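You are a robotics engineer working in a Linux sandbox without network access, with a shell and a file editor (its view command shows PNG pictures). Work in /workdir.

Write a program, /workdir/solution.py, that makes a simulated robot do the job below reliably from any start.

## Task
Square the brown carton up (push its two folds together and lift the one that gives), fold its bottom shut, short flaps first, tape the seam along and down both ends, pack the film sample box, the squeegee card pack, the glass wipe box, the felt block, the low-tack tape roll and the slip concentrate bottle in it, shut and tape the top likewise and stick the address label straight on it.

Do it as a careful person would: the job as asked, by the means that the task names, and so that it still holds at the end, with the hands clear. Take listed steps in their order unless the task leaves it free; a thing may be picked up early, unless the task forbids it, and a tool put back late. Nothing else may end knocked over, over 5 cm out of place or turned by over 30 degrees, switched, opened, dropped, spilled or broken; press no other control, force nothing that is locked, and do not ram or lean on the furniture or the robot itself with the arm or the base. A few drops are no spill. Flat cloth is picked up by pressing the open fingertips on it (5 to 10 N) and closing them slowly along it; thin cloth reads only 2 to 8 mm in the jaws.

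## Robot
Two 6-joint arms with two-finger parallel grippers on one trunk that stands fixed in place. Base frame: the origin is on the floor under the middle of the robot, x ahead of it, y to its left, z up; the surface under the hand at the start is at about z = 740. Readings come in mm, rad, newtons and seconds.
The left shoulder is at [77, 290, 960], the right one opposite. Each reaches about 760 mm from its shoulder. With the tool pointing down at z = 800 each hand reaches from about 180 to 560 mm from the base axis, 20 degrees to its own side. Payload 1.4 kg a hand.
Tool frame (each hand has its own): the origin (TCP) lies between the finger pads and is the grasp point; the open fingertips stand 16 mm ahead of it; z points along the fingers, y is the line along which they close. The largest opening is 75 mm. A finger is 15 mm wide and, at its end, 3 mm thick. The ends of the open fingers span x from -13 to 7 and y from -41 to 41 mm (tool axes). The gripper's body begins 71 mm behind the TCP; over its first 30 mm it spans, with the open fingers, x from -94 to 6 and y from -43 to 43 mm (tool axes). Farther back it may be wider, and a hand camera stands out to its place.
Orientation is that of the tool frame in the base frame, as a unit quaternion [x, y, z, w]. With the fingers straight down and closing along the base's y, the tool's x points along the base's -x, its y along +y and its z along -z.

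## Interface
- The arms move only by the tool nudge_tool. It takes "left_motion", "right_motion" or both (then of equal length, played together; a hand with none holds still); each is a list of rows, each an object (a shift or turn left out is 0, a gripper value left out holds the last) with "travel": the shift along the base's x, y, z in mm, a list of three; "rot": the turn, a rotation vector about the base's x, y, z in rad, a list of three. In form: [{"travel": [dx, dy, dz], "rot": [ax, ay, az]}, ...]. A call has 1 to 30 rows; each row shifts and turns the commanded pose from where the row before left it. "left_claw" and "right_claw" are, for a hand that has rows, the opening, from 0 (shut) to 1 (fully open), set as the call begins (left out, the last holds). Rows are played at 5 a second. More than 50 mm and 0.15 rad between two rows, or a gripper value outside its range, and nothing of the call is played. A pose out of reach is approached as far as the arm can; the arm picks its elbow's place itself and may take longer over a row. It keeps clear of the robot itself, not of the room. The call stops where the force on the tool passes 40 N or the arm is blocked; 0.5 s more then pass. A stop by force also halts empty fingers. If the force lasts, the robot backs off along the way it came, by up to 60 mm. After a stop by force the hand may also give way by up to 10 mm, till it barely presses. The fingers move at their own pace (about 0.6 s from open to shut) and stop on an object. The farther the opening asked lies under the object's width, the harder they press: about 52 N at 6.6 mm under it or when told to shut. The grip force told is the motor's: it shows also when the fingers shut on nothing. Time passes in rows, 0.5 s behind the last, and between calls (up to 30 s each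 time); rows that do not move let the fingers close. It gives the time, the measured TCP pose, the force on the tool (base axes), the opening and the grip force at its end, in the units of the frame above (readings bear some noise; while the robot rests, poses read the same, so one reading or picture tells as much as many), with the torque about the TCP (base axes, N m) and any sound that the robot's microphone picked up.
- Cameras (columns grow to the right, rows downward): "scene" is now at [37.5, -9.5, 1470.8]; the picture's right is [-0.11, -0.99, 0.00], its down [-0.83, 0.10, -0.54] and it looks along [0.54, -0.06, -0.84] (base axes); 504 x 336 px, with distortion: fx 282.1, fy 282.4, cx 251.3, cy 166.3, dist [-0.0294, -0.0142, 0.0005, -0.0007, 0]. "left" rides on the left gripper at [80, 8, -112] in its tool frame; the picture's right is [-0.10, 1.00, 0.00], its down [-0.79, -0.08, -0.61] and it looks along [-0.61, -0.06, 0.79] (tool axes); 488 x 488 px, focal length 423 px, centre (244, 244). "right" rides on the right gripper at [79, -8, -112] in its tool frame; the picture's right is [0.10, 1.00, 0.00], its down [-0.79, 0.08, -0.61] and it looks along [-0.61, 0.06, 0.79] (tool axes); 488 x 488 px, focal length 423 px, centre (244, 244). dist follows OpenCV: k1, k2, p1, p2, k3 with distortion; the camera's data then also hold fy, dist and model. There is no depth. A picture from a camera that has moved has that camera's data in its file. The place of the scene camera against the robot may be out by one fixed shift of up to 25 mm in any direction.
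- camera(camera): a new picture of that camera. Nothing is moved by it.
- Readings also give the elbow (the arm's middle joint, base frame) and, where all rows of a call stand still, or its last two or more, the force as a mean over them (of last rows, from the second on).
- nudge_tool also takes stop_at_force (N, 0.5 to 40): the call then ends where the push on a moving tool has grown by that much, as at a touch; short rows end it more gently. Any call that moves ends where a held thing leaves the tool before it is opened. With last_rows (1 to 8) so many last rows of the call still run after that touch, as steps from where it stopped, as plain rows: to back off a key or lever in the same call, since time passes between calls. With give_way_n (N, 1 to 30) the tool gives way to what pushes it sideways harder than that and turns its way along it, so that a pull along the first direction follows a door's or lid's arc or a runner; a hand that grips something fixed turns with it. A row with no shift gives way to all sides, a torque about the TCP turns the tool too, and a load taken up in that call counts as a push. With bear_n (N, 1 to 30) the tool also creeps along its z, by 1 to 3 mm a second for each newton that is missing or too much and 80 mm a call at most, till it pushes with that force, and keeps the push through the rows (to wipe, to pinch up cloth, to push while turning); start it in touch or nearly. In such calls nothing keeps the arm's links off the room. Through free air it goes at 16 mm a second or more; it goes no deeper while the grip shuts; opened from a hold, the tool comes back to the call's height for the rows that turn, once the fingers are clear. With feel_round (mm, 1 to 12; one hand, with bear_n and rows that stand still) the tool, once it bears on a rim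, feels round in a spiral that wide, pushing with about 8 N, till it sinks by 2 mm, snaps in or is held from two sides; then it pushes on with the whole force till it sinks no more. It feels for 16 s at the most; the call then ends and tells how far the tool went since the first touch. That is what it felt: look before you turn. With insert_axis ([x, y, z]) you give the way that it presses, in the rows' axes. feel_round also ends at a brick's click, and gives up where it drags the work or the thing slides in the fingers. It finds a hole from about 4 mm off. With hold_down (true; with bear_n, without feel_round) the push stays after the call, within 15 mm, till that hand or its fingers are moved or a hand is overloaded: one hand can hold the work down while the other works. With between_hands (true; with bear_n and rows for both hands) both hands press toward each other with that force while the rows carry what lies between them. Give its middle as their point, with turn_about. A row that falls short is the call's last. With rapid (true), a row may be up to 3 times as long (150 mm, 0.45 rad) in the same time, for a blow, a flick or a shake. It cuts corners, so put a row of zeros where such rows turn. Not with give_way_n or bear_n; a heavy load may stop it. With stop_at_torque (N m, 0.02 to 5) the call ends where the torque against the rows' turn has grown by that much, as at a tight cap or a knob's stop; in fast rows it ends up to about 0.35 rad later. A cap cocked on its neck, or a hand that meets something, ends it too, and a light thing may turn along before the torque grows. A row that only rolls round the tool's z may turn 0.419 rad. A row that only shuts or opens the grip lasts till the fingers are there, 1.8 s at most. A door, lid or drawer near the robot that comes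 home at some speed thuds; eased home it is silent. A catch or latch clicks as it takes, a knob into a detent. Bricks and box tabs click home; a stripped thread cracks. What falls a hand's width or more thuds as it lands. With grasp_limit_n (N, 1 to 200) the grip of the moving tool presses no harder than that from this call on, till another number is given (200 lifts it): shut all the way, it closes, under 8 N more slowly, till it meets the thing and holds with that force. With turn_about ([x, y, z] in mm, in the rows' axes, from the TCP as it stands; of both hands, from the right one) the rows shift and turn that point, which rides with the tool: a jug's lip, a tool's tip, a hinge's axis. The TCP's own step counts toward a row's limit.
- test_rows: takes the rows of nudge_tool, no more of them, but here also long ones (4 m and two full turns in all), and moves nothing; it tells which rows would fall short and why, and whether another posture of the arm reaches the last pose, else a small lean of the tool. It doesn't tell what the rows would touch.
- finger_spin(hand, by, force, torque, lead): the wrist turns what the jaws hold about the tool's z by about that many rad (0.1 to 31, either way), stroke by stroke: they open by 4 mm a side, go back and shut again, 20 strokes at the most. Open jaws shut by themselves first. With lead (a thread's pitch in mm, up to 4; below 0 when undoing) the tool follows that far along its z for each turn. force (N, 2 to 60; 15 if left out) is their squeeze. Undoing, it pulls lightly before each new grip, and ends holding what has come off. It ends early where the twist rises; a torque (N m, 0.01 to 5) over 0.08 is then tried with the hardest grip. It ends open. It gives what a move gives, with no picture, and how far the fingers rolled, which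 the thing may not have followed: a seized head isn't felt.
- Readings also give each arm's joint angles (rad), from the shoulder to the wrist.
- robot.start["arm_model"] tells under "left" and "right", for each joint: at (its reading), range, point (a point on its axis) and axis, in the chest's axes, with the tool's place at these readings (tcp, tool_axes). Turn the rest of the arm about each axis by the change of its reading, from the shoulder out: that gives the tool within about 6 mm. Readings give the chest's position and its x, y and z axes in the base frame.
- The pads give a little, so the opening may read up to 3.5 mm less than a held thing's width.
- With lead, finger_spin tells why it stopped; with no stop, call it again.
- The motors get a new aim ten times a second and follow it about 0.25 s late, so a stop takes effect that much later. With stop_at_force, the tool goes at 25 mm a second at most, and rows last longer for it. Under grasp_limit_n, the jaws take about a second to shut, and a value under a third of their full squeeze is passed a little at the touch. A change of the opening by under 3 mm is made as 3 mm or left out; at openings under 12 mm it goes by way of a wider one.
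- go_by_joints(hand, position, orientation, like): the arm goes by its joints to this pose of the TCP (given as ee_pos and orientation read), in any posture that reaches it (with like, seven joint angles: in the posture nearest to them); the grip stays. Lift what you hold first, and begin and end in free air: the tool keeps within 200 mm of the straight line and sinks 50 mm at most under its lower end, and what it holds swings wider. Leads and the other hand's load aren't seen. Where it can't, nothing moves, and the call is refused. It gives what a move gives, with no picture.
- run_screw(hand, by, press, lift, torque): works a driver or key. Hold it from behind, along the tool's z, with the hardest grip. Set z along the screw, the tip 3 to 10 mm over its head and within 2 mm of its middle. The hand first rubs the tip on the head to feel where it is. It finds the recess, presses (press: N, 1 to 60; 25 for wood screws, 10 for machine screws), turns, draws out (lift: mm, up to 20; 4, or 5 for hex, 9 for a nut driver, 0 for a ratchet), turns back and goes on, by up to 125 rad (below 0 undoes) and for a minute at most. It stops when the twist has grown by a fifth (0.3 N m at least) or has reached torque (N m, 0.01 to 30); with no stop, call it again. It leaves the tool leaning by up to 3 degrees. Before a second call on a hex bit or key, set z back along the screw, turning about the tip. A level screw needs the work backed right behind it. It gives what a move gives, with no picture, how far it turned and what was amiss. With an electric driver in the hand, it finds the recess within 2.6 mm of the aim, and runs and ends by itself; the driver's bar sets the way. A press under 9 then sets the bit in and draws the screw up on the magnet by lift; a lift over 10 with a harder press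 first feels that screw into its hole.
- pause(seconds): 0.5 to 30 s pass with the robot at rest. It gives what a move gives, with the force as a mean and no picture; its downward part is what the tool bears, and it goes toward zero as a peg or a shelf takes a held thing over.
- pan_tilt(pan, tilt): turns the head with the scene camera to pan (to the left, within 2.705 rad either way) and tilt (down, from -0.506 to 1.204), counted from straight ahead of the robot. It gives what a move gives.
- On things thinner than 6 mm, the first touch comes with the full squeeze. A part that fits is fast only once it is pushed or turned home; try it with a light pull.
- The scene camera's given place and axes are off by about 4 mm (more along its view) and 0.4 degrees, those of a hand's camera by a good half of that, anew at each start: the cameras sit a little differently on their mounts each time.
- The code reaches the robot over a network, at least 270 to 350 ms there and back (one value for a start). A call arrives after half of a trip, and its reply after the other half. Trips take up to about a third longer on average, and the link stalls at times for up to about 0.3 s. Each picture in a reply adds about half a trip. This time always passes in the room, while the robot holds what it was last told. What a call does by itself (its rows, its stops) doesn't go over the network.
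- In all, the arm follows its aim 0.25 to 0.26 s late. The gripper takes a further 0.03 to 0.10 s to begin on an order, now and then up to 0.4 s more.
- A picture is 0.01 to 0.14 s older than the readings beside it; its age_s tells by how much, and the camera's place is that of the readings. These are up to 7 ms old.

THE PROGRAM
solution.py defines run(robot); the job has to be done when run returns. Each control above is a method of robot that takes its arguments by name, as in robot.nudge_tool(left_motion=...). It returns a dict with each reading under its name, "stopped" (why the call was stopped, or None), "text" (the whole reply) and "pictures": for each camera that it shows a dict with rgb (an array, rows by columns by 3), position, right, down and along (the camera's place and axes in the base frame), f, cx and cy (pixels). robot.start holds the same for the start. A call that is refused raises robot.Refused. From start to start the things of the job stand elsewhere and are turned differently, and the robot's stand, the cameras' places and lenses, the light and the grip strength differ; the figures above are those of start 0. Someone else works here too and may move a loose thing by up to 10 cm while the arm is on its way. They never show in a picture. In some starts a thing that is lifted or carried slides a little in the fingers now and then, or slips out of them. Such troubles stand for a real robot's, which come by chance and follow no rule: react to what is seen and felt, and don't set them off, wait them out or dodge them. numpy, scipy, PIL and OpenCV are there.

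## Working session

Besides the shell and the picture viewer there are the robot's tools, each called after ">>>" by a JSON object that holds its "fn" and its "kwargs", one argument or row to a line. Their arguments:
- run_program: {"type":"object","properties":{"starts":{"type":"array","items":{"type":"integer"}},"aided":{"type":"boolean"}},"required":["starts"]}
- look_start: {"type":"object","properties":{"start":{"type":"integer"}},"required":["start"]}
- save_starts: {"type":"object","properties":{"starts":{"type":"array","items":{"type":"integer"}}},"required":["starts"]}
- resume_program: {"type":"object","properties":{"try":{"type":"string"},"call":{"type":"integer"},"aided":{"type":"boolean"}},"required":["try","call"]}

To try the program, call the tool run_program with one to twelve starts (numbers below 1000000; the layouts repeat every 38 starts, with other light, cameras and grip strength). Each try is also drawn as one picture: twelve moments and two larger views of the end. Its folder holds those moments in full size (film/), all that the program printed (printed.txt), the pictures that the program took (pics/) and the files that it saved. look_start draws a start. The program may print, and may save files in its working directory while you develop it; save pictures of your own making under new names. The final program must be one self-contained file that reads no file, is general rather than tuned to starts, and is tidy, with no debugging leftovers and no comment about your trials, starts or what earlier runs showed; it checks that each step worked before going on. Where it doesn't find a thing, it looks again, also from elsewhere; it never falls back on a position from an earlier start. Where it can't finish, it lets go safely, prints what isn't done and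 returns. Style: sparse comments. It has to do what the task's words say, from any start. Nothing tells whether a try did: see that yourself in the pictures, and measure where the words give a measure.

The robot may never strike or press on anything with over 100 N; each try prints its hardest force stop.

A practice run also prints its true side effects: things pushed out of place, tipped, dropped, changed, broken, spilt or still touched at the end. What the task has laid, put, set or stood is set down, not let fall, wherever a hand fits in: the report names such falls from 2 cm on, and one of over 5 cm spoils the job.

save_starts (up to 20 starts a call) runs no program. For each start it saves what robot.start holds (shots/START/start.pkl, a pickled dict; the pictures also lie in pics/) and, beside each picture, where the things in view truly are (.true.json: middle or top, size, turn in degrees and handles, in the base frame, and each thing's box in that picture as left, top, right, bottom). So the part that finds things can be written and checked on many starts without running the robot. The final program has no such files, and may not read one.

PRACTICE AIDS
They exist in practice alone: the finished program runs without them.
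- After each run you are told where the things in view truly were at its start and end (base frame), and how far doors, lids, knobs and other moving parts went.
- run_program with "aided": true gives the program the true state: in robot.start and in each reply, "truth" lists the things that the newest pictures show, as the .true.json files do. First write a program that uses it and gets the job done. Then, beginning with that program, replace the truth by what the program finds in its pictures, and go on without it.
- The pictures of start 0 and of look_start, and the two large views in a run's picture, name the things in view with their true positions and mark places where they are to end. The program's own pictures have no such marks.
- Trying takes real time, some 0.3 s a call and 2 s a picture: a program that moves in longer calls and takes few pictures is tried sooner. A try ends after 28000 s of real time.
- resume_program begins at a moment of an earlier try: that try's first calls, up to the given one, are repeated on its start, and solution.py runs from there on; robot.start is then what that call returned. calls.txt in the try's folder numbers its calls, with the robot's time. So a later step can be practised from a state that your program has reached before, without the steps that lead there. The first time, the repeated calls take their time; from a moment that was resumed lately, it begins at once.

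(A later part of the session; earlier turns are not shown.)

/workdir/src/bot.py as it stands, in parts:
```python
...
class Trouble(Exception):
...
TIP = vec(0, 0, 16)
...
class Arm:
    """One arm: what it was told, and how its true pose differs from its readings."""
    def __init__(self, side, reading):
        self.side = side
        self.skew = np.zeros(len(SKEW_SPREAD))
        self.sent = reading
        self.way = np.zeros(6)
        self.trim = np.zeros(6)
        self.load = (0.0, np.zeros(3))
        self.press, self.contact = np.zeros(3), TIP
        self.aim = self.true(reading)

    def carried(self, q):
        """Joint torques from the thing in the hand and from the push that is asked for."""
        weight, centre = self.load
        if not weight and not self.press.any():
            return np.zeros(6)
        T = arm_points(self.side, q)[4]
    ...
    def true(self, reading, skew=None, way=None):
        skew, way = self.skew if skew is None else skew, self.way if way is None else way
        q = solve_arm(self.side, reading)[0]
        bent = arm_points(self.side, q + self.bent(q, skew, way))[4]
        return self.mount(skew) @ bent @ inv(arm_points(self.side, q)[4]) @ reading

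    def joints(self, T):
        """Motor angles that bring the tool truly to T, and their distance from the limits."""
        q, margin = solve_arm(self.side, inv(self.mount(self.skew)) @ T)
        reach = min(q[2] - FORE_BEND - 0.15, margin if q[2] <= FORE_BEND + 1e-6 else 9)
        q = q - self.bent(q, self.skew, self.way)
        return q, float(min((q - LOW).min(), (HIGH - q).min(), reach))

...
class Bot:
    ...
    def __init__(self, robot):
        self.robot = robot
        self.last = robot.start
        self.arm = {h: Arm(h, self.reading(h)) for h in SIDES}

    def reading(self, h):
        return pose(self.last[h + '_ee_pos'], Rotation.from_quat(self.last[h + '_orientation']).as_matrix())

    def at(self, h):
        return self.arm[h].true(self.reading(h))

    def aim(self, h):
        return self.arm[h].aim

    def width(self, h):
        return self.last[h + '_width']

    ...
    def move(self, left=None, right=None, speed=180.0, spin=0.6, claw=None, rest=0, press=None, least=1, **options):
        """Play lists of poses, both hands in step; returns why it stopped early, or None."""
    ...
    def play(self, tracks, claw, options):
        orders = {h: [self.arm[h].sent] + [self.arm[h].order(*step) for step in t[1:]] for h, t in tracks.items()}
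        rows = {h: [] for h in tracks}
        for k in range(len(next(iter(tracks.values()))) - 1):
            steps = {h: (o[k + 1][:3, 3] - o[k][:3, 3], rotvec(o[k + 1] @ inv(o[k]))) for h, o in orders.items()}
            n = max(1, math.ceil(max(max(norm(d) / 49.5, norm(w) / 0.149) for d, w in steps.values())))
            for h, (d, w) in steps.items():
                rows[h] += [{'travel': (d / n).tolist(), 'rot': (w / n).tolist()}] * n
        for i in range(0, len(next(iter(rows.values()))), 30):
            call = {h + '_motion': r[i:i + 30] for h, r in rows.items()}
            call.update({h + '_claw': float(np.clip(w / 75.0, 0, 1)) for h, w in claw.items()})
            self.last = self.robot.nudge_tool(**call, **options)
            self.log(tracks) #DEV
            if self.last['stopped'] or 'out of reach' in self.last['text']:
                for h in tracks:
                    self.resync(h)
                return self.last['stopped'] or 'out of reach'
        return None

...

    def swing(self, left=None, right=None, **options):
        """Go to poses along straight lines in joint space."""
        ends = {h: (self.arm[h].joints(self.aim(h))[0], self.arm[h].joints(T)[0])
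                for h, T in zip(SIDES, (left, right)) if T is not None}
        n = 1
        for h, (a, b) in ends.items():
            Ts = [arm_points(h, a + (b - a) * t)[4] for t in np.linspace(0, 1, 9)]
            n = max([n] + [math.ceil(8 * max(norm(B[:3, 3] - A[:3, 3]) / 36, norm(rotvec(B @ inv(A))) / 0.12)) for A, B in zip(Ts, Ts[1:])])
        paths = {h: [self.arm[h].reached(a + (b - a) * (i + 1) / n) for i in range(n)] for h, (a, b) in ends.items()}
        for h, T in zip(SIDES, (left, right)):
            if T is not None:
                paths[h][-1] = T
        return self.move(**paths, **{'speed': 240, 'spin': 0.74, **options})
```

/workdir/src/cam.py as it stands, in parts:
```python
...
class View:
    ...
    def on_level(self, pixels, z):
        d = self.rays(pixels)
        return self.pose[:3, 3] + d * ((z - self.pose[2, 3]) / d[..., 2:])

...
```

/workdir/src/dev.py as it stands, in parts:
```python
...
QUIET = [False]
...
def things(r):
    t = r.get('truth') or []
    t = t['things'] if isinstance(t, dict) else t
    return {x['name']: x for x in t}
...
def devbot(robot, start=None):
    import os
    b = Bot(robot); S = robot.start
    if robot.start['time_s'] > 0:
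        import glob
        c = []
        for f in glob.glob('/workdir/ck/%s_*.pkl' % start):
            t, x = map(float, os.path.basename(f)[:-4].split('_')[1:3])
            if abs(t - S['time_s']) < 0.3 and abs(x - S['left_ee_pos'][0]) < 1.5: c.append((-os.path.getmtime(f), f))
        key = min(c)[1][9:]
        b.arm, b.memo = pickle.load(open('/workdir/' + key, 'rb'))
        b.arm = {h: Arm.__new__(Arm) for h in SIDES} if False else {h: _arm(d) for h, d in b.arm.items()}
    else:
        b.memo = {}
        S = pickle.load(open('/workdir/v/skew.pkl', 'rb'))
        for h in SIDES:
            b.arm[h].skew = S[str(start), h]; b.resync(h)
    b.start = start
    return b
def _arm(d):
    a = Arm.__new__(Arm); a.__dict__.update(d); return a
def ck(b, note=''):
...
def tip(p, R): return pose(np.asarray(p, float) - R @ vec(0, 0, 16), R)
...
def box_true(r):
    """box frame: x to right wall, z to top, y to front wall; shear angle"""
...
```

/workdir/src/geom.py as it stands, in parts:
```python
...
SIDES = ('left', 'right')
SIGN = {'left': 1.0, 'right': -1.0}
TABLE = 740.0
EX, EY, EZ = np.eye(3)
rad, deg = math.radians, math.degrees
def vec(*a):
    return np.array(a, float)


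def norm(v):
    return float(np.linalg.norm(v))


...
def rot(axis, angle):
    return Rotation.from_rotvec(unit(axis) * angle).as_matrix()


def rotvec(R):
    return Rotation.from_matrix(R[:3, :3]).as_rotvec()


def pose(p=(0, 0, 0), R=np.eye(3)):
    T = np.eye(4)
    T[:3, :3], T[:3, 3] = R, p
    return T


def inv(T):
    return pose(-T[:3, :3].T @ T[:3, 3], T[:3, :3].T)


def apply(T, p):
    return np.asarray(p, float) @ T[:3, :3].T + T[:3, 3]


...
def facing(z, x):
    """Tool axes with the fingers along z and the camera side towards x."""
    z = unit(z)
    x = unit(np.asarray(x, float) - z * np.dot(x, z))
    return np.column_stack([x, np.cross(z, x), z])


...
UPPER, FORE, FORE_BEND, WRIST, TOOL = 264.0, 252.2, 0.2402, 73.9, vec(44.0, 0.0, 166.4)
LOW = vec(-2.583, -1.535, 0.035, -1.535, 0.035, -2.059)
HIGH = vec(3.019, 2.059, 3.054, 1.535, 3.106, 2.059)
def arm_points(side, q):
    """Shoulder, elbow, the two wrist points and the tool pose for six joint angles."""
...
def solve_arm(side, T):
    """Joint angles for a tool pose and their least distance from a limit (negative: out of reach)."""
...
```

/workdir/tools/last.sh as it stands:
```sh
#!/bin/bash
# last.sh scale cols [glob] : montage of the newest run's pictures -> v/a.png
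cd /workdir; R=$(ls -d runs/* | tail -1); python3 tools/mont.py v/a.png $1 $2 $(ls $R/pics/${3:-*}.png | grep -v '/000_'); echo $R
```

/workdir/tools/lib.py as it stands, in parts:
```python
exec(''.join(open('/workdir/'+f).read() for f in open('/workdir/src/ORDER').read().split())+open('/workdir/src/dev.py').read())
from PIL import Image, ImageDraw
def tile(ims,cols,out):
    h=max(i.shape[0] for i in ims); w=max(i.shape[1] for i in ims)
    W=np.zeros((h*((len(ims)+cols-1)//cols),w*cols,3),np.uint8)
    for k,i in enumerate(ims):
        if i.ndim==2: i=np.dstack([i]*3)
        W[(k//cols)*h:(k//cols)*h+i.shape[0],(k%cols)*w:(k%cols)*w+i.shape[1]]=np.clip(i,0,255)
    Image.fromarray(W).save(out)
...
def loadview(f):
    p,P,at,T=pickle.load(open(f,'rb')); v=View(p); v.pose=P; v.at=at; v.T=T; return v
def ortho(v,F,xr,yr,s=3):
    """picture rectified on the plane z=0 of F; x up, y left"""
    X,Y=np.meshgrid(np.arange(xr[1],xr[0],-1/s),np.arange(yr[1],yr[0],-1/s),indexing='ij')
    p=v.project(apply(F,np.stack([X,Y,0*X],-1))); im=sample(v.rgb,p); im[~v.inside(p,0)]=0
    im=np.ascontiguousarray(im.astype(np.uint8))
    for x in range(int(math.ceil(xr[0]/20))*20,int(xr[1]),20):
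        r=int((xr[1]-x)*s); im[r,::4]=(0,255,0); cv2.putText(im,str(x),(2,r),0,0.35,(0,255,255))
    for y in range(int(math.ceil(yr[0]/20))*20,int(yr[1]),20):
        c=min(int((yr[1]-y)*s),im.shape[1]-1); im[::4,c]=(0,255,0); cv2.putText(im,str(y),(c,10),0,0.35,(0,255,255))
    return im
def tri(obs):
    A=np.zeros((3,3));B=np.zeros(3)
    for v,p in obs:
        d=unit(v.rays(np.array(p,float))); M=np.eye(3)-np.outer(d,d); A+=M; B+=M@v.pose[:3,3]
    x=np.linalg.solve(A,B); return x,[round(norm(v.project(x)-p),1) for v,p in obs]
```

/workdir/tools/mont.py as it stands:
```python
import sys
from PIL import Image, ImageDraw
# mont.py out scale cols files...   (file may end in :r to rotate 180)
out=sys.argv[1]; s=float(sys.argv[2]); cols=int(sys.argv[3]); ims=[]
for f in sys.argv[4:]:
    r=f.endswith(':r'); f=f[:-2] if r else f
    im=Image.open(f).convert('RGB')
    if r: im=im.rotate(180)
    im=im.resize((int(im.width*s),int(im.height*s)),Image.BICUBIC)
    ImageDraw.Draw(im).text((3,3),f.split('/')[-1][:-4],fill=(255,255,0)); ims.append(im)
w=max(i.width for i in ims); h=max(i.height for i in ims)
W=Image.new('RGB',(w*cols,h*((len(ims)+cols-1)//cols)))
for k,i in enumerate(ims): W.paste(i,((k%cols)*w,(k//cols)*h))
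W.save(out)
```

>>> {"fn": "run_program", "kwargs": {
  "starts": [15]
}}

```text
start 15: the program ran to its end; ended at 31 s after 28 calls; force stops 0; side effects: none; picture: runs/020_start15/film.png
truly, at the start (base frame, mm): brown carton middle [445.0, 35.0, 742.0], turned -90.0 degrees; film sample box middle [599.0, 401.0, 758.0], turned -113.0 degrees; brown carton inside top [400.0, 35.0, 818.0], turned -90.0 degrees; squeegee card pack middle [481.0, 327.0, 749.0], turned 11.0 degrees; glass wipe box middle [629.0, 127.0, 754.0], turned 49.0 degrees; felt block middle [365.0, 252.0, 752.0], turned 155.0 degrees; low-tack tape roll middle [314.0, 398.0, 749.0], turned 112.0 degrees; slip concentrate bottle middle [697.0, 279.0, 775.0], turned -142.0 degrees; brown carton left bottom flap middle [360.0, 70.0, 748.0], turned to 0.0 degrees (shut 90.0, open 0.0); brown carton back bottom flap middle [356.0, -115.0, 751.0], turned to 0.0 degrees (shut 90.0, open 0.0); brown carton front bottom flap middle [356.0, 35.0, 742.0], turned to 0.0 degrees (shut 90.0, open 0.0); brown carton left wall middle [445.0, 70.0, 748.0], turned to 2.0 degrees (shut 90.0, open 0.0); brown carton back wall middle [445.0, -115.0, 751.0], turned to 178.0 degrees (shut 90.0, open 0.0); brown carton left top flap middle [530.0, 70.0, 748.0], turned to 0.0 degrees (shut 90.0, open 0.0); brown carton front top flap middle [534.0, 35.0, 742.0], turned to 0.0 degrees (shut 90.0, open 0.0); brown carton back top flap middle [534.0, -115.0, 751.0], turned to 0.0 degrees (shut 90.0, open 0.0)
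truly, at the end (base frame, mm): film sample box middle [599.0, 401.0, 758.0], turned -113.0 degrees; brown carton inside top [400.0, 35.0, 818.0], turned -90.0 degrees; squeegee card pack middle [481.0, 327.0, 749.0], turned 11.0 degrees; glass wipe box middle [629.0, 127.0, 754.0], turned 49.0 degrees; felt block middle [365.0, 252.0, 752.0], turned 155.0 degrees; low-tack tape roll middle [314.0, 398.0, 749.0], turned 112.0 degrees; slip concentrate bottle middle [697.0, 279.0, 775.0], turned -142.0 degrees; address label middle [630.0, -285.0, 815.0], turned -90.0 degrees; brown carton back wall middle [445.0, -115.0, 751.0], turned to 178.0 degrees (shut 90.0, open 0.0); brown carton back top flap middle [534.0, -115.0, 751.0], turned to 0.0 degrees (shut 90.0, open 0.0); brown carton back bottom flap middle [356.0, -115.0, 751.0], turned to 0.0 degrees (shut 90.0, open 0.0); label feeder middle [656.0, -285.0, 777.0], turned -90.0 degrees; brown carton front top flap middle [534.0, 35.0, 742.0], turned to 0.0 degrees (shut 90.0, open 0.0); brown carton left wall middle [445.0, 70.0, 748.0], turned to 2.0 degrees (shut 90.0, open 0.0); red tape gun middle [469.0, -396.0, 769.0], turned 2.0 degrees; brown carton left top flap middle [530.0, 70.0, 748.0], turned to 0.0 degrees (shut 90.0, open 0.0)
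truly, parts that move: brown carton left bottom flap turns from 90 (shut) to 0 (open) degrees: 0 at the start, 0 to 0 on the way, 0 at the end; brown carton back bottom flap turns from 90 (shut) to 0 (open) degrees: 0 at the start, 0 to 0 on the way, 0 at the end; brown carton front bottom flap turns from 90 (shut) to 0 (open) degrees: 0 at the start, 0 to 0 on the way, 0 at the end; brown carton left wall turns from 90 (shut) to 0 (open) degrees: 2 at the start, 2 to 2 on the way, 2 at the end; brown carton back wall turns from 90 (shut) to 0 (open) degrees: 178 at the start, 178 to 178 on the way, 178 at the end; brown carton left top flap turns from 90 (shut) to 0 (open) degrees: 0 at the start, 0 to 0 on the way, 0 at the end; brown carton front top flap turns from 90 (shut) to 0 (open) degrees: 0 at the start, 0 to 0 on the way, 0 at the end; brown carton back top flap turns from 90 (shut) to 0 (open) degrees: 0 at the start, 0 to 0 on the way, 0 at the end
right hand would fall short: row 3, 4, 5, 6, 7, 8, 9, 10, 11, 12, 13, 14, 15, 16, 17, 18, 19, 20, 21, 22, 23, 24, 25, 26, 27, 28, 29, 30 (row 3: joint 4 at its end (1 is at the shoulder); short by 11.0 mm and 0.0 rad; no clear posture reaches the last pose from here; it does with the tool turned by [-0.367, 0.367, 0.0] rad about
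-100 90 right hand would fall short: row 1, 2, 3, 4, 5, 6, 21, 22, 23, 24, 25, 26, 27, 28, 29, 30 (row 1: joint 5 at its end (1 is at the shoulder); short by 5.0 mm and 0.07 rad; no clear posture reaches the last pose from here; it does with the tool turned by [-0.262, 0.0, 0.0] rad about the base axes)
-180 0 right hand would fall short: row 1, 2, 3, 4, 5, 6, 7, 8, 9, 10, 11, 12, 13, 14, 15, 16, 17, 18, 19, 20, 21, 22, 23, 24, 25, 26, 27, 28, 29, 30 (row 1: joint 4 at its end (1 is at the shoulder); short by 84.0 mm and 0.035 rad; no clear posture reaches the last pose from here)
-180 45 right hand would fall short: row 1, 2, 3, 4, 5, 6, 7, 8, 9, 10, 11, 12, 13, 14, 15, 16, 17, 18, 19, 20, 21, 22, 23, 24, 25, 26, 27, 28, 29, 30 (row 1: joint 4 at its end (1 is at the shoulder); short by 99.0 mm and 0.419 rad; no clear posture reaches the last pose from here)
-180 90 right hand would fall short: row 1, 2, 3, 4, 5, 6, 15, 16, 17, 18, 19, 20, 21, 22, 23, 24, 25, 26, 27, 28, 29, 30 (row 1: joint 5 at its end (1 is at the shoulder); short by 9.0 mm and 0.07 rad; no clear posture reaches the last pose from here; it does with the tool turned by [-0.367, 0.0, 0.367] rad about the base axes)
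100 0 right hand would fall short: row 26, 27, 28, 29, 30 (row 26: joint 5 at its end (1 is at the shoulder); short by 7.0 mm and 0.0 rad; no clear posture reaches the last pose from here; it does with the tool turned by [0.0, 0.192, 0.192] rad about the base axes)
100 45 every row is in reach
100 90 right hand would fall short: row 1, 2, 3, 4, 5, 6 (row 1: joint 5 at its end (1 is at the shoulder); short by 4.0 mm and 0.07 rad; another posture of the arm reaches the last pose)
200 0 right hand would fall short: row 26, 27, 28, 29, 30 (row 26: joint 5 at its end (1 is at the shoulder); short by 6.0 mm and 0.0 rad; no clear posture reaches the last pose from here; it does with the tool turned by [0.0, 0.192, 0.192] rad about the base axes)
200 45 every row is in reach
200 90 right hand would fall short: row 1, 2, 3, 4, 5, 6 (row 1: joint 5 at its end (1 is at the shoulder); short by 9.0 mm and 0.07 rad; another posture of the arm reaches the last pose)
```

```bash
cd /workdir; tools/last.sh 1 4
```

```text
runs/020_start15
```

View /workdir/v/a.png

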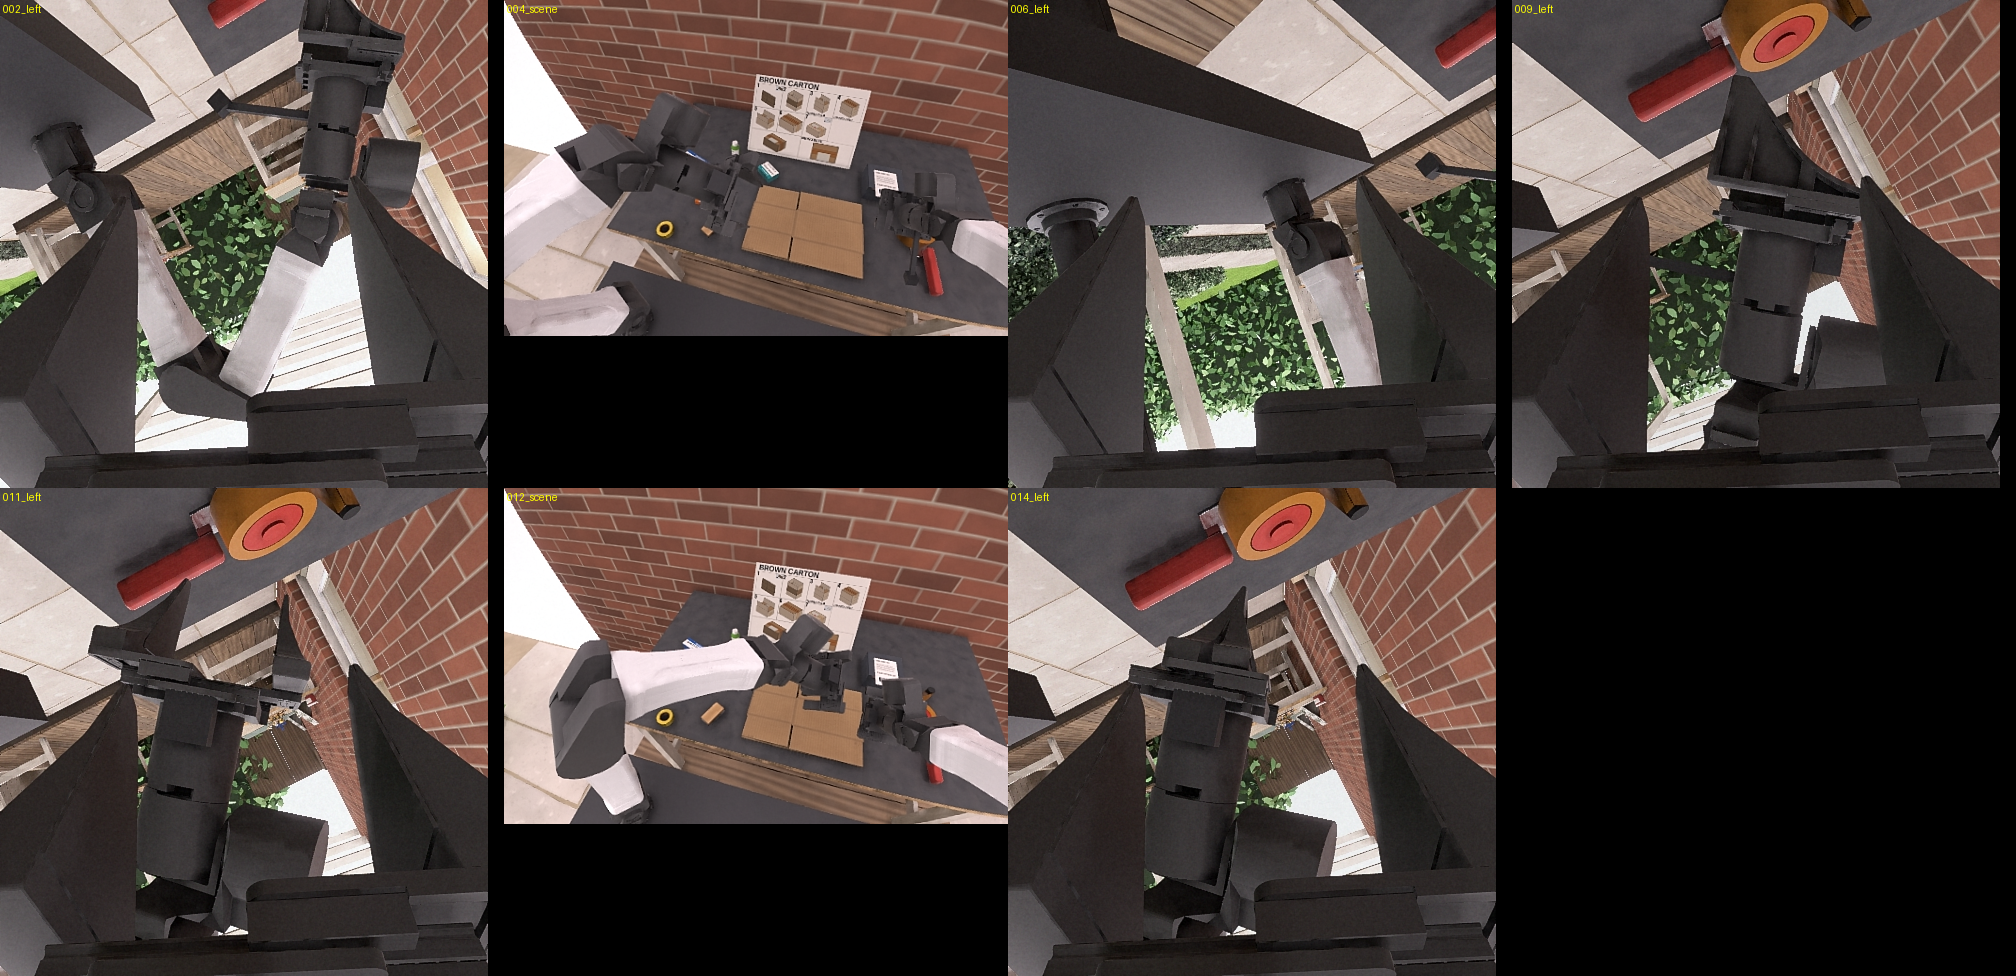

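```bash
cd /workdir; cat > /tmp/a.py <<'E'
exec(open('/workdir/tools/lib.py').read())
L=lambda n:loadview(f'runs/020_start15/{n}.pkl')
v0,v1,v2,v3,v4=[L('v%d'%k) for k in range(5)]
xz=pose((0,0,0),np.column_stack([-EZ,EX,-EY])); yz=pose((-44,0,0),np.column_stack([-EZ,EY,EX]))
ims=[ortho(v2,v2.at['right']@xz,(-30,260),(-160,110),2),ortho(v3,v3.at['right']@yz,(-30,260),(-110,110),2),ortho(v4,v4.at['right']@yz,(-30,260),(-110,110),2)]
q=solve_arm('right',v0.at['right'])[0]; P=arm_points('right',q); r=vec(math.cos(q[0]),math.sin(q[0]),0)
F=pose((60,-300,960),np.column_stack([EZ,r,np.cross(EZ,r)]))
im=ortho(v0,F,(-120,340),(-80,420),1.2)
pp=[apply(inv(F),p) for p in (*P[:4],P[4][:3,3])]
for a,c in zip(pp,pp[1:]): cv2.line(im,(int((420-a[1])*1.2),int((340-a[0])*1.2)),(int((420-c[1])*1.2),int((340-c[0])*1.2)),(255,0,0),2)
tile(ims+[im],4,'v/a.png')
print(tri([(v0,(155,120)),(v1,(1372-1008,165))]), v1.on_level(np.array([[100,68],[364,165],[60,215],[100,212]]),893), tri([(v0,(137,88)),(v1,(1360-1008,132))]))
E
python3 /tmp/a.py; head -5 runs/020_start15/printed.txt | tail -1; grep -o "row [0-9]*: [^;]*body[^)]*" runs/020_start15/printed.txt
```

```text
  !! margin left -0.43 [0.25, -0.01, 1.72, 1.97, 0.82, -2.49]Traceback (most recent call last):
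  File "/tmp/a.py", line 8, in <module>
    im=ortho(v0,F,(-120,340),(-80,420),1.2)
  File "<string>", line 26, in ortho
IndexError: index 552 is out of bounds for axis 0 with size 552
```

View /workdir/v/a.png

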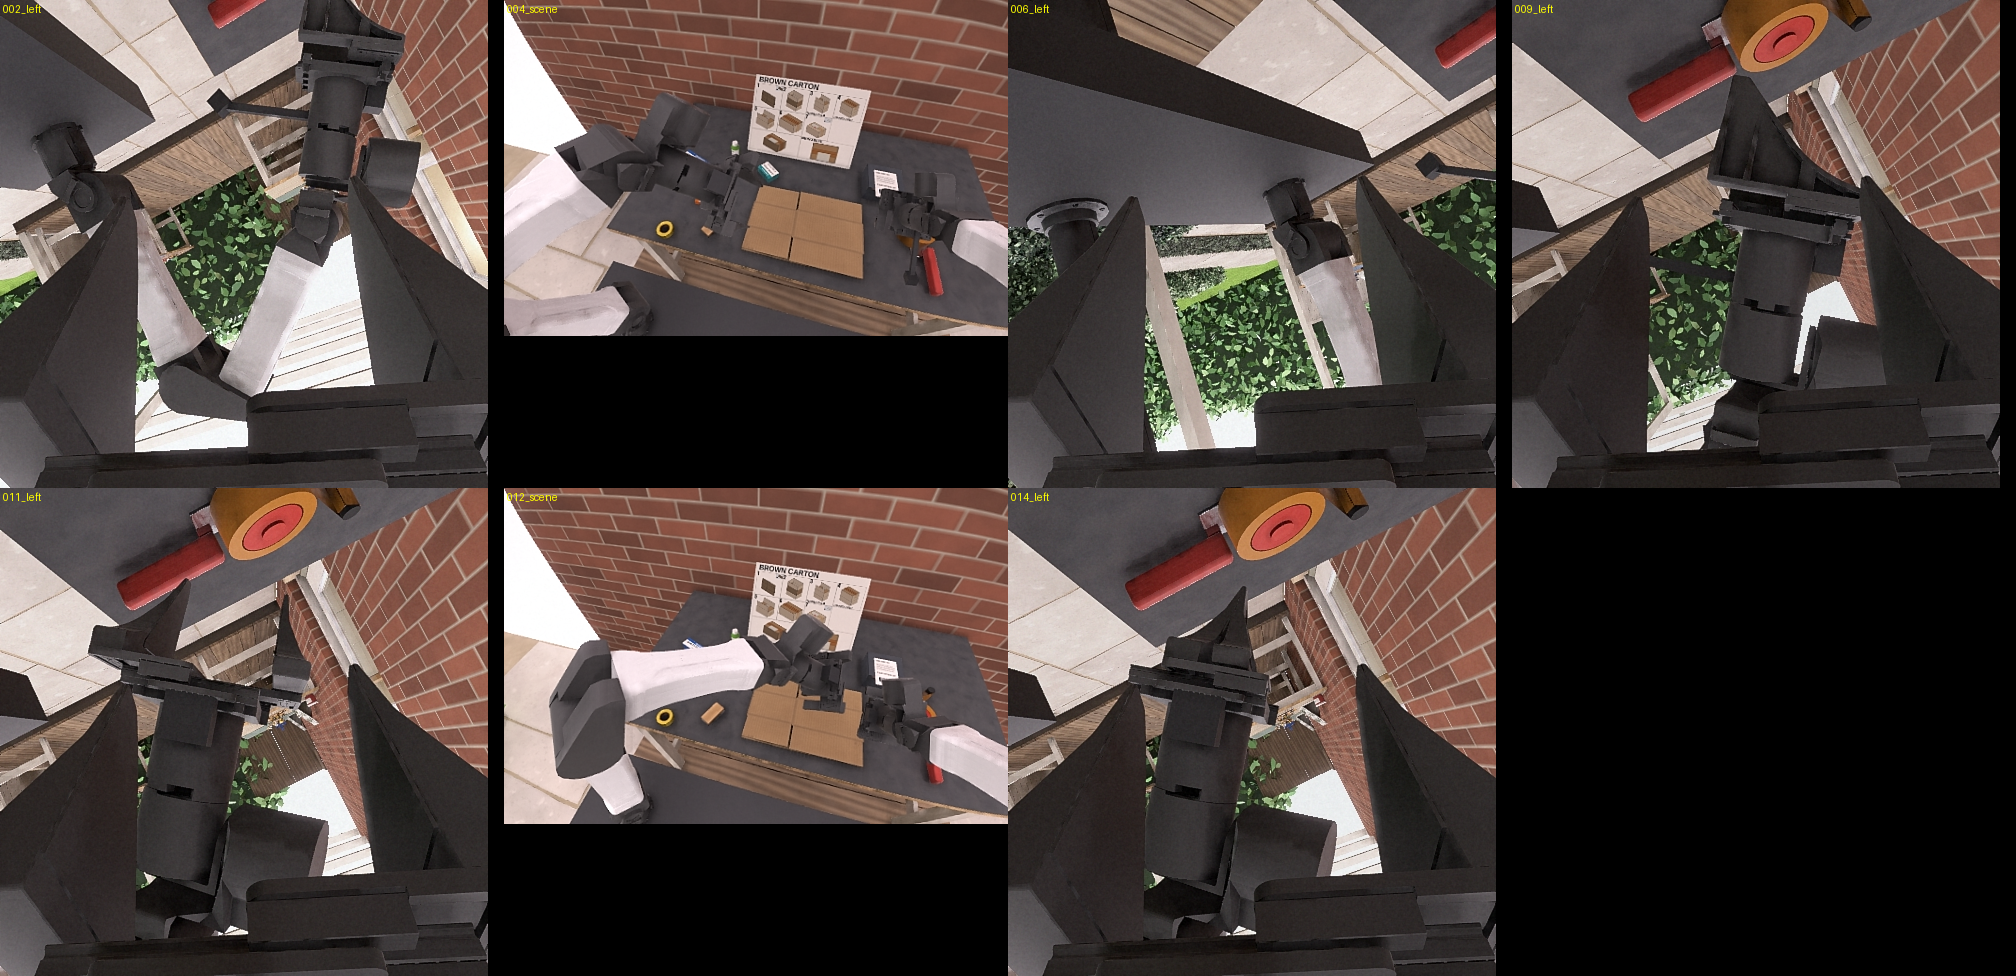

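```bash
cd /workdir; sed -i 's/r=int((xr\[1\]-x)\*s);/r=min(int((xr[1]-x)*s),im.shape[0]-1);/' tools/lib.py; sed -i 's/im=np.ascontiguousarray(im.astype(np.uint8))$/im=np.ascontiguousarray((255*(np.clip(im,0,255)\/255)**0.6).astype(np.uint8))/' tools/lib.py; rm v/a.png; python3 /tmp/a.py
```

```text
(array([ 170. , -406.2,  868. ]), [0.2, 0.2]) [[ 220.7  111.3  893. ]
 [ 197.7 -318.7  893. ]
 [  25.    40.   893. ]
 [  33.1    1.1  893. ]] (array([ 158.3, -451.9,  791.1]), [0.4, 0.3])
```

View /workdir/v/a.png

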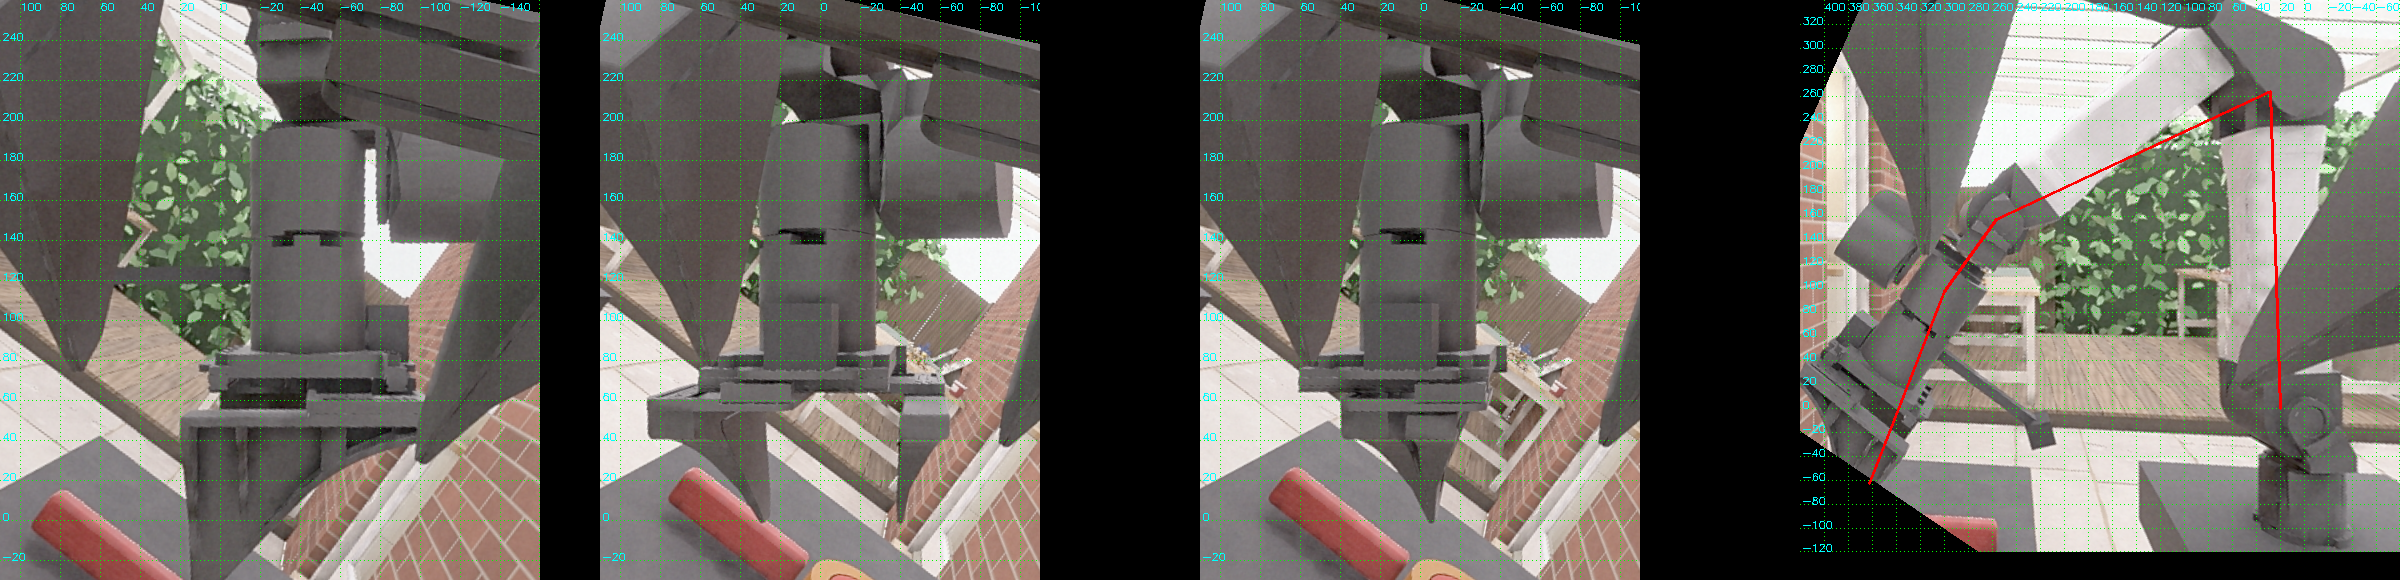

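```bash
cd /workdir; cat > src/room.py <<'E'


# ---------------------------------------------------------------- keeping clear

BODY = [(pose((-30, 0, 700)), vec(200, 410, 170)), (pose((0, 0, 1200)), vec(45, 45, 400))]
REACH = vec(450, 450, 350, 220, 190, 110)


def block(T, low, high):
    """A solid box given by two corners in the frame T."""
    low, high = np.asarray(low, float), np.asarray(high, float)
    return T @ pose((low + high) / 2), abs(high - low) / 2


def beads(solids, size):
    """Balls that fill the solids: rows of x, y, z, radius."""
    out = []
    for T, half in solids:
        n = np.maximum(1, np.round(2 * half / size)).astype(int)
        cells = np.stack(np.meshgrid(*[(2 * np.arange(k) + 1) / k - 1 for k in n]), -1).reshape(-1, 3) * half
        out += [np.c_[apply(T, cells), np.full(len(cells), 0.8 * norm(half / n))]]
    return np.concatenate(out)


def hand_balls(side, opening):
    w, c = opening / 2, 8 * SIGN[side]
    balls = [(-44, 0, -135, 32), (-44, 0, -105, 33), (5, c, -122, 11), (30, c, -120, 11), (55, c, -118, 11), (86, c, -118, 19)]
    for s in (-1, 1):
        balls += [(x, 24 * s, -72, 25) for x in (-72, -44, -16)] + [(x, s * (w + 12), -52, 17) for x in (-72, -40, -8)]
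        balls += [(-8, s * (w + 6), -27, 15), (-32, s * (w + 4), -31, 11), (-6, s * (w + 1), -6, 10), (0, s * w, 10, 6)]
    return np.array(balls, float)


def arm_balls(side, Q, tool):
    """Centres and radii of the balls that stand for an arm, for many postures at once."""
    s = SIGN[side]
    q = np.atleast_2d(Q).T[..., None]
    r = np.cos(q[0]) * EX - s * np.sin(q[0]) * EY
    t = s * np.sin(q[0]) * EX + np.cos(q[0]) * EY

    def along(a):
        return r * np.sin(a) + EZ * np.cos(a)
    shoulder = vec(60, s * 300, 960) + 20 * r
    elbow = shoulder + UPPER * along(q[1])
    knee = elbow + 60 * along(q[1] + q[2] - math.pi / 2)
    wrist = elbow + FORE * along(q[1] + q[2] - FORE_BEND)
    a, yaw, roll = q[1] + q[2] + q[3], s * (q[4] - math.pi / 2), -s * q[5]
    link, back = along(a), along(a - math.pi / 2)
    palm = wrist + WRIST * link
    across, z = t * np.cos(yaw) - link * np.sin(yaw), link * np.cos(yaw) + t * np.sin(yaw)
    axes = np.stack([across * np.sin(roll) - back * np.cos(roll), across * np.cos(roll) + back * np.sin(roll), z], 1)
    links = [(shoulder + (elbow - shoulder) * k, 42) for k in (0.5, 0.75)] + [(elbow, 48), (knee, 42)]
    links += [(knee + (wrist - knee) * k, 33) for k in (0.2, 0.4, 0.6, 0.8, 1)]
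    links += [((wrist + palm) / 2, 33), (palm, 35), (palm + 45 * back, 32), (palm + 72 * back, 33)]
    centres = np.concatenate([np.stack([p for p, _ in links], 1), palm[:, None] + (tool[:, :3] + TOOL) @ axes], 1)
    return centres, np.r_[[k for _, k in links], tool[:, 3]]


def distances(points, solids):
    """Distance of each point from the nearest solid (negative inside)."""
    best = np.full(points.shape[:-1], 1e3)
    for T, half in solids:
        d = abs((points - T[:3, 3]) @ T[:3, :3]) - half
        best = np.minimum(best, np.sqrt((np.maximum(d, 0) ** 2).sum(-1)) + np.minimum(d.max(-1), 0))
    return best


def ball_gaps(first, second):
    (a, ra), (b, rb) = first, second
    d = (a * a).sum(-1)[:, :, None] + (b * b).sum(-1)[:, None] - 2 * a @ b.transpose(0, 2, 1)
    return (np.sqrt(np.maximum(d, 0)) - ra[:, None] - rb).min((1, 2))


def line(a, b, step=18.0):
    return np.linspace(a, b, 2 + int(norm((b - a) * REACH) / step))


def find_way(start, goal, free):
    """Joint-space corners of a path from start to goal on which free() holds, or None."""
    def joins(a, b):
        return free(line(a, b)).all()
    if joins(start, goal):
        return [start, goal]
    rng = np.random.default_rng(1)
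    trees = [([start], [-1]), ([goal], [-1])]

    def grow(tree, target):
        nodes, parents = tree
        k = int(np.argmin((((np.array(nodes) - target) * REACH) ** 2).sum(1)))
        steps = line(nodes[k], target)[:40]
        good = int(np.argmin(np.r_[free(steps), False])) - 1
        if good < 1:
            return False
        for i in [*range(6, good, 6), good]:
            nodes.append(steps[i])
            parents.append(k)
            k = len(nodes) - 1
        return np.allclose(nodes[-1], target)

    def branch(tree):
        k, out = len(tree[0]) - 1, []
        while k >= 0:
            out.append(tree[0][k])
            k = tree[1][k]
        return out
    for n in range(900):
        spread = 0.3 + n / 400
        target = start + (goal - start) * rng.random() + rng.normal(size=6) * spread
        size = len(trees[n % 2][0])
        grow(trees[n % 2], np.clip(target, LOW + 0.1, HIGH - 0.1))
        if len(trees[n % 2][0]) > size and grow(trees[1 - n % 2], trees[n % 2][0][-1]):
            path = branch(trees[0])[::-1] + branch(trees[1])[1:]
            break
    else:
        return None
    for _ in range(60):
        if len(path) < 3:
            break
        i, j = sorted(rng.choice(len(path) - 1, 2, replace=False))
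        a, b = (path[k] + (path[k + 1] - path[k]) * rng.random() for k in (i, j))
        if joins(a, b):
            path = path[:i + 1] + [a, b] + path[j + 1:]
    k = 0
    while k + 2 < len(path):
        if joins(path[k], path[k + 2]):
            del path[k + 1]
        else:
            k += 1
    return path
E
python3 - <<'E'
s=open('/workdir/src/bot.py').read()
s=s.replace("""        self.press, self.contact = np.zeros(3), TIP
        self.aim = self.true(reading)
""","""        self.press, self.contact = np.zeros(3), TIP
        self.opening, self.holds = 75.0, np.zeros((0, 4))
        self.aim = self.true(reading)

    def balls(self, Q, opening=None):
        hand = hand_balls(self.side, self.opening if opening is None else opening)
        return arm_balls(self.side, Q, np.r_[hand, self.holds])
""")
s=s.replace("""        self.arm = {h: Arm(h, self.reading(h)) for h in SIDES}
""","""        self.arm = {h: Arm(h, self.reading(h)) for h in SIDES}
        self.solids = {}
""")
s=s.replace("""            self.last = self.robot.nudge_tool(**call, **options)
""","""            self.last = self.robot.nudge_tool(**call, **options)
            for h, w in claw.items():
                self.arm[h].opening = max(w, min(self.width(h), self.arm[h].opening))
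""")
i=s.index("    def swing(")
s=s[:i]+'''    def posture(self, h, T=None):
        return solve_arm(h, self.aim(h) if T is None else T)[0]

    def gaps(self, h, Q, skip=(), other=None, opening=None):
        """Least distance of an arm from the room and from the other arm, for each posture."""
        mine = centres, radii = self.arm[h].balls(Q, opening)
        solids = [s for name, group in self.solids.items() if name not in skip for s in group]
        gap = (distances(centres, solids) - radii).min(1)
        gap = np.minimum(gap, (distances(centres[:, 2:], BODY) - radii[2:]).min(1) - 5)
        gap = np.minimum(gap, ball_gaps((centres[:, :2], radii[:2]), (centres[:, 9:], radii[9:])))
        if 'table' not in skip:
            gap = np.minimum(gap, (centres[..., 2] - radii).min(1) - TABLE)
        if 'arm' not in skip:
            gap = np.minimum(gap, ball_gaps(mine, self.arm[OTHER[h]].balls(self.posture(OTHER[h]) if other is None else other)) - 5)
        return gap

    def merit(self, h, poses, enough=25.0, **how):
        """How well an arm can take these poses, in mm of clearance; negative where it cannot."""
        solved = [self.arm[h].joints(T) for T in poses]
        slack = min(m for _, m in solved) - 0.03
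        if slack < 0:
            return 100 * slack - 100
        return min(float(self.gaps(h, np.array([self.posture(h, T) for T in poses]), **how).min()), 200 * slack, enough)

    def travel(self, left=None, right=None, claw=None, clear=28.0, speed=240.0):
        """Go to poses through free air, round whatever is known to stand in the way."""
        goals = {h: T for h, T in zip(SIDES, (left, right)) if T is not None}
        claw = claw or {}
        ends = {h: (self.posture(h), self.posture(h, T)) for h, T in goals.items()}

        def test(h, other=None):
            opening = max(self.arm[h].opening, claw.get(h, 0))
            (a, b), need = ends[h], self.gaps(h, np.array(ends[h]), other=other, opening=opening) - 1
            limit = min(0.12, *[(np.minimum(q - LOW, HIGH - q)).min() - 1e-3 for q in ends[h]])

            def free(Q):
                ramp = np.minimum(*[k + 0.2 * np.linalg.norm((Q - q) * REACH, axis=1) for k, q in zip(need, (a, b))])
                inside = (np.minimum(Q - LOW, HIGH - Q).min(1) > limit) & (Q[:, 2] > min(0.5, a[2], b[2]) - 1e-3)
                return inside & (self.gaps(h, Q, other=other, opening=opening) > np.minimum(clear, ramp))
            return free
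        for order in [list(goals), list(goals)[::-1]][:len(goals)]:
            ways, other = {}, None
            for h in order:
                blocked = self.gaps(h, ends[h][1], skip=[*self.solids, 'table'], other=other)[0] < -3
                ways[h] = None if blocked else find_way(*ends[h], test(h, other))
                other = ends[h][1]
            if all(ways.values()):
                break
        else:
            raise Trouble('no free way for the %s arm' % ' and '.join(goals))
        paths = {h: self.rows_along(h, ways[h], goals[h], speed) for h in order}
        if len(paths) == 2:
            n = max(map(len, paths.values()))
            both = {h: p + p[-1:] * (n - len(p)) for h, p in paths.items()}
            gaps = ball_gaps(*[self.arm[h].balls(np.array([self.posture(h, T) for T in p])) for h, p in both.items()])
            if gaps.min() > min(50.0, gaps[0] - 1, gaps[-1] - 1):
                return self.move(**both, claw=claw, speed=245, spin=0.745)
        for h, path in paths.items():
            stop = self.move(**{h: path}, claw={k: w for k, w in claw.items() if k == h}, speed=245, spin=0.745)
            if stop:
                return stop
        return None

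    def rows_along(self, h, way, goal, speed):
        """Poses a row apart along a joint-space path, easing off at its corners."""
        poses = []
        for a, b in zip(way, way[1:]):
            Ts = [arm_points(h, q)[4] for q in np.linspace(a, b, 9)]
            n = 8 * max(max(norm(B[:3, 3] - A[:3, 3]), 300 * norm(rotvec(B @ inv(A)))) for A, B in zip(Ts, Ts[1:])) / (0.17 * speed)
            steps = np.linspace(0, 1, math.ceil(n + 1e-6) + 1)[1:]
            poses += [arm_points(h, a + (b - a) * t)[4] for t in steps]
        return poses[:-1] + [goal]
'''
open('/workdir/src/bot.py','w').write(s)
s=open('/workdir/src/geom.py').read()
s=s.replace("TABLE = 740.0\n","OTHER = {'left': 'right', 'right': 'left'}\nTABLE = 740.0\n")
open('/workdir/src/geom.py','w').write(s)
s=open('/workdir/src/dev.py').read()
s=s.replace("a.__dict__.update(d); return a","a.opening, a.holds = 0.0, np.zeros((0, 4)); a.__dict__.update(d); return a")
s=s.replace("    b.start = start\n","    b.start = start; b.solids = b.memo.setdefault('solids', {})\n")
s+='''
def true_world(b, start=None):
    T = {}
    for c in ('scene', 'left', 'right'): T.update({x['name']: x for x in json.load(open('/workdir/shots/%d/pics/000_%s.true.json' % (b.start, c)))['things']})
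    T.update(things(b.last))
    for n, x in T.items():
        if 'size' in x and 'centre' in x and not n.startswith('brown'):
            b.solids[n] = [(pose(x['centre'], rot(EZ, rad(x['yaw']))), vec(*x['size']) / 2)]
    if b.start == 15:
        b.solids['poster'] = [block(np.eye(4), (720, -180, 740), (950, 240, 1010))]
        b.solids.setdefault('label feeder', [block(pose((656, -285, 777)), (-85, -60, -37), (60, 60, 40))])
        b.solids.setdefault('red tape gun', [(pose((475, -390, 769)), vec(160, 70, 29))])
    see_box(b)
def see_box(b):
    B, th = box_true(b.last)
    if B is not None:
        T = things(b.last); A = b.memo.setdefault('flaps', {})
        A.update({tuple(n.split()[2:4]): rad(x['now']) for n, x in T.items() if n.endswith('flap')})
        b.solids['carton'] = carton_solids(B, th, A)
    return B, th
'''
open('/workdir/src/dev.py','w').write(s)
E
cat > src/shapes.py <<'E'


# ---------------------------------------------------------------- the things

LENGTH, WIDTH, FLAP, BOARD = 220.0, 150.0, 75.5, 3.5
RIM = {'front': 50.5, 'back': 50.5, 'left': 46.8, 'right': 46.8}
END = {'top': 1.0, 'bottom': -1.0}


def wall_frames(B, shear):
    """For each wall its inner face's frame (x along it, y outward, z to the top) and its length."""
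    across = vec(-math.cos(shear), math.sin(shear), 0)
    out = {}
    for name, middle, along, size in (('front', across * WIDTH / 2, EX, LENGTH), ('back', -across * WIDTH / 2, -EX, LENGTH),
                                      ('left', -EX * LENGTH / 2, across, WIDTH), ('right', EX * LENGTH / 2, -across, WIDTH)):
        out[name] = B @ pose(middle, np.column_stack([along, np.cross(EZ, along), EZ])), size
    return out


def flap_frame(W, wall, end, angle):
    """A flap's frame at its crease: y outward, z to its free edge."""
    return W @ pose((0, 0, END[end] * RIM[wall]), rot(EY, 0 if end == 'top' else math.pi) @ rot(EX, angle))


def carton_solids(B, shear, flaps):
    solids = []
    for wall, (W, size) in wall_frames(B, shear).items():
        solids.append(block(W, (-size / 2, 0, -RIM[wall]), (size / 2, BOARD, RIM[wall])))
        solids += [block(flap_frame(W, wall, end, flaps.get((wall, end), 0.0)), (-size / 2, 0, 0), (size / 2, BOARD, FLAP)) for end in END]
    return solids
E
echo "src/geom.py src/cam.py src/room.py src/bot.py src/shapes.py" > src/ORDER
cat > /tmp/a.py <<'E'
exec(open('/workdir/tools/lib.py').read())
for h in SIDES:
    q=vec(0.3,0.4,1.5,0.7,1.1,0.9); c,r=arm_balls(h,q,np.array([[0,0,0,1.],[10,20,30,1]])); T=arm_points(h,q)[4]; print(c[0,-2:]-apply(T,[[0,0,0],[10,20,30]]))
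class R:
    start=pickle.load(open('shots/15/start.pkl','rb'))
    def nudge_tool(s,**k): print({a:len(b) for a,b in k.items() if 'motion' in a}); return {**s.start,'stopped':None,'text':''}
b=devbot(R(),15); QUIET[0]=True; true_world(b)
B=pose((448,-29,818),np.column_stack([-EY,-EZ,EX])); b.solids['carton']=carton_solids(B,rad(84),{})
b.arm['left'].aim=tip((450,140,800),facing([0.15,-0.4,-0.9],-EX)); b.arm['right'].aim=pose((200,-480,1000),facing(-EZ,-EX))
be=rad(32); N=pose((-8,-76.4,-100),facing(vec(math.sin(be),0,math.cos(be)),-EX))
for d in (0,-30,-60): print(b.merit('left',[B@N@pose((0,0,d))],skip=['carton']),b.merit('left',[B@N@pose((0,0,d))]))
t=time.time(); b.travel(left=B@N@pose((0,0,-60)),claw={'left':40}); print(time.time()-t)
E
python3 /tmp/a.py
```

```text
[[ 0. -0.  0.]
 [ 0. -0.  0.]]
[[ 0.  0.  0.]
 [ 0.  0. -0.]]
-125.58656148469586 -125.58656148469586
-134.96563911406773 -134.96563911406773
-144.80313212116377 -144.80313212116377Traceback (most recent call last):
  File "/tmp/a.py", line 12, in <module>
    t=time.time(); b.travel(left=B@N@pose((0,0,-60)),claw={'left':40}); print(time.time()-t)
                   ~~~~~~~~^^^^^^^^^^^^^^^^^^^^^^^^^^^^^^^^^^^^^^^^^^^
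  File "<string>", line 555, in travel
Trouble: no free way for the left arm
```

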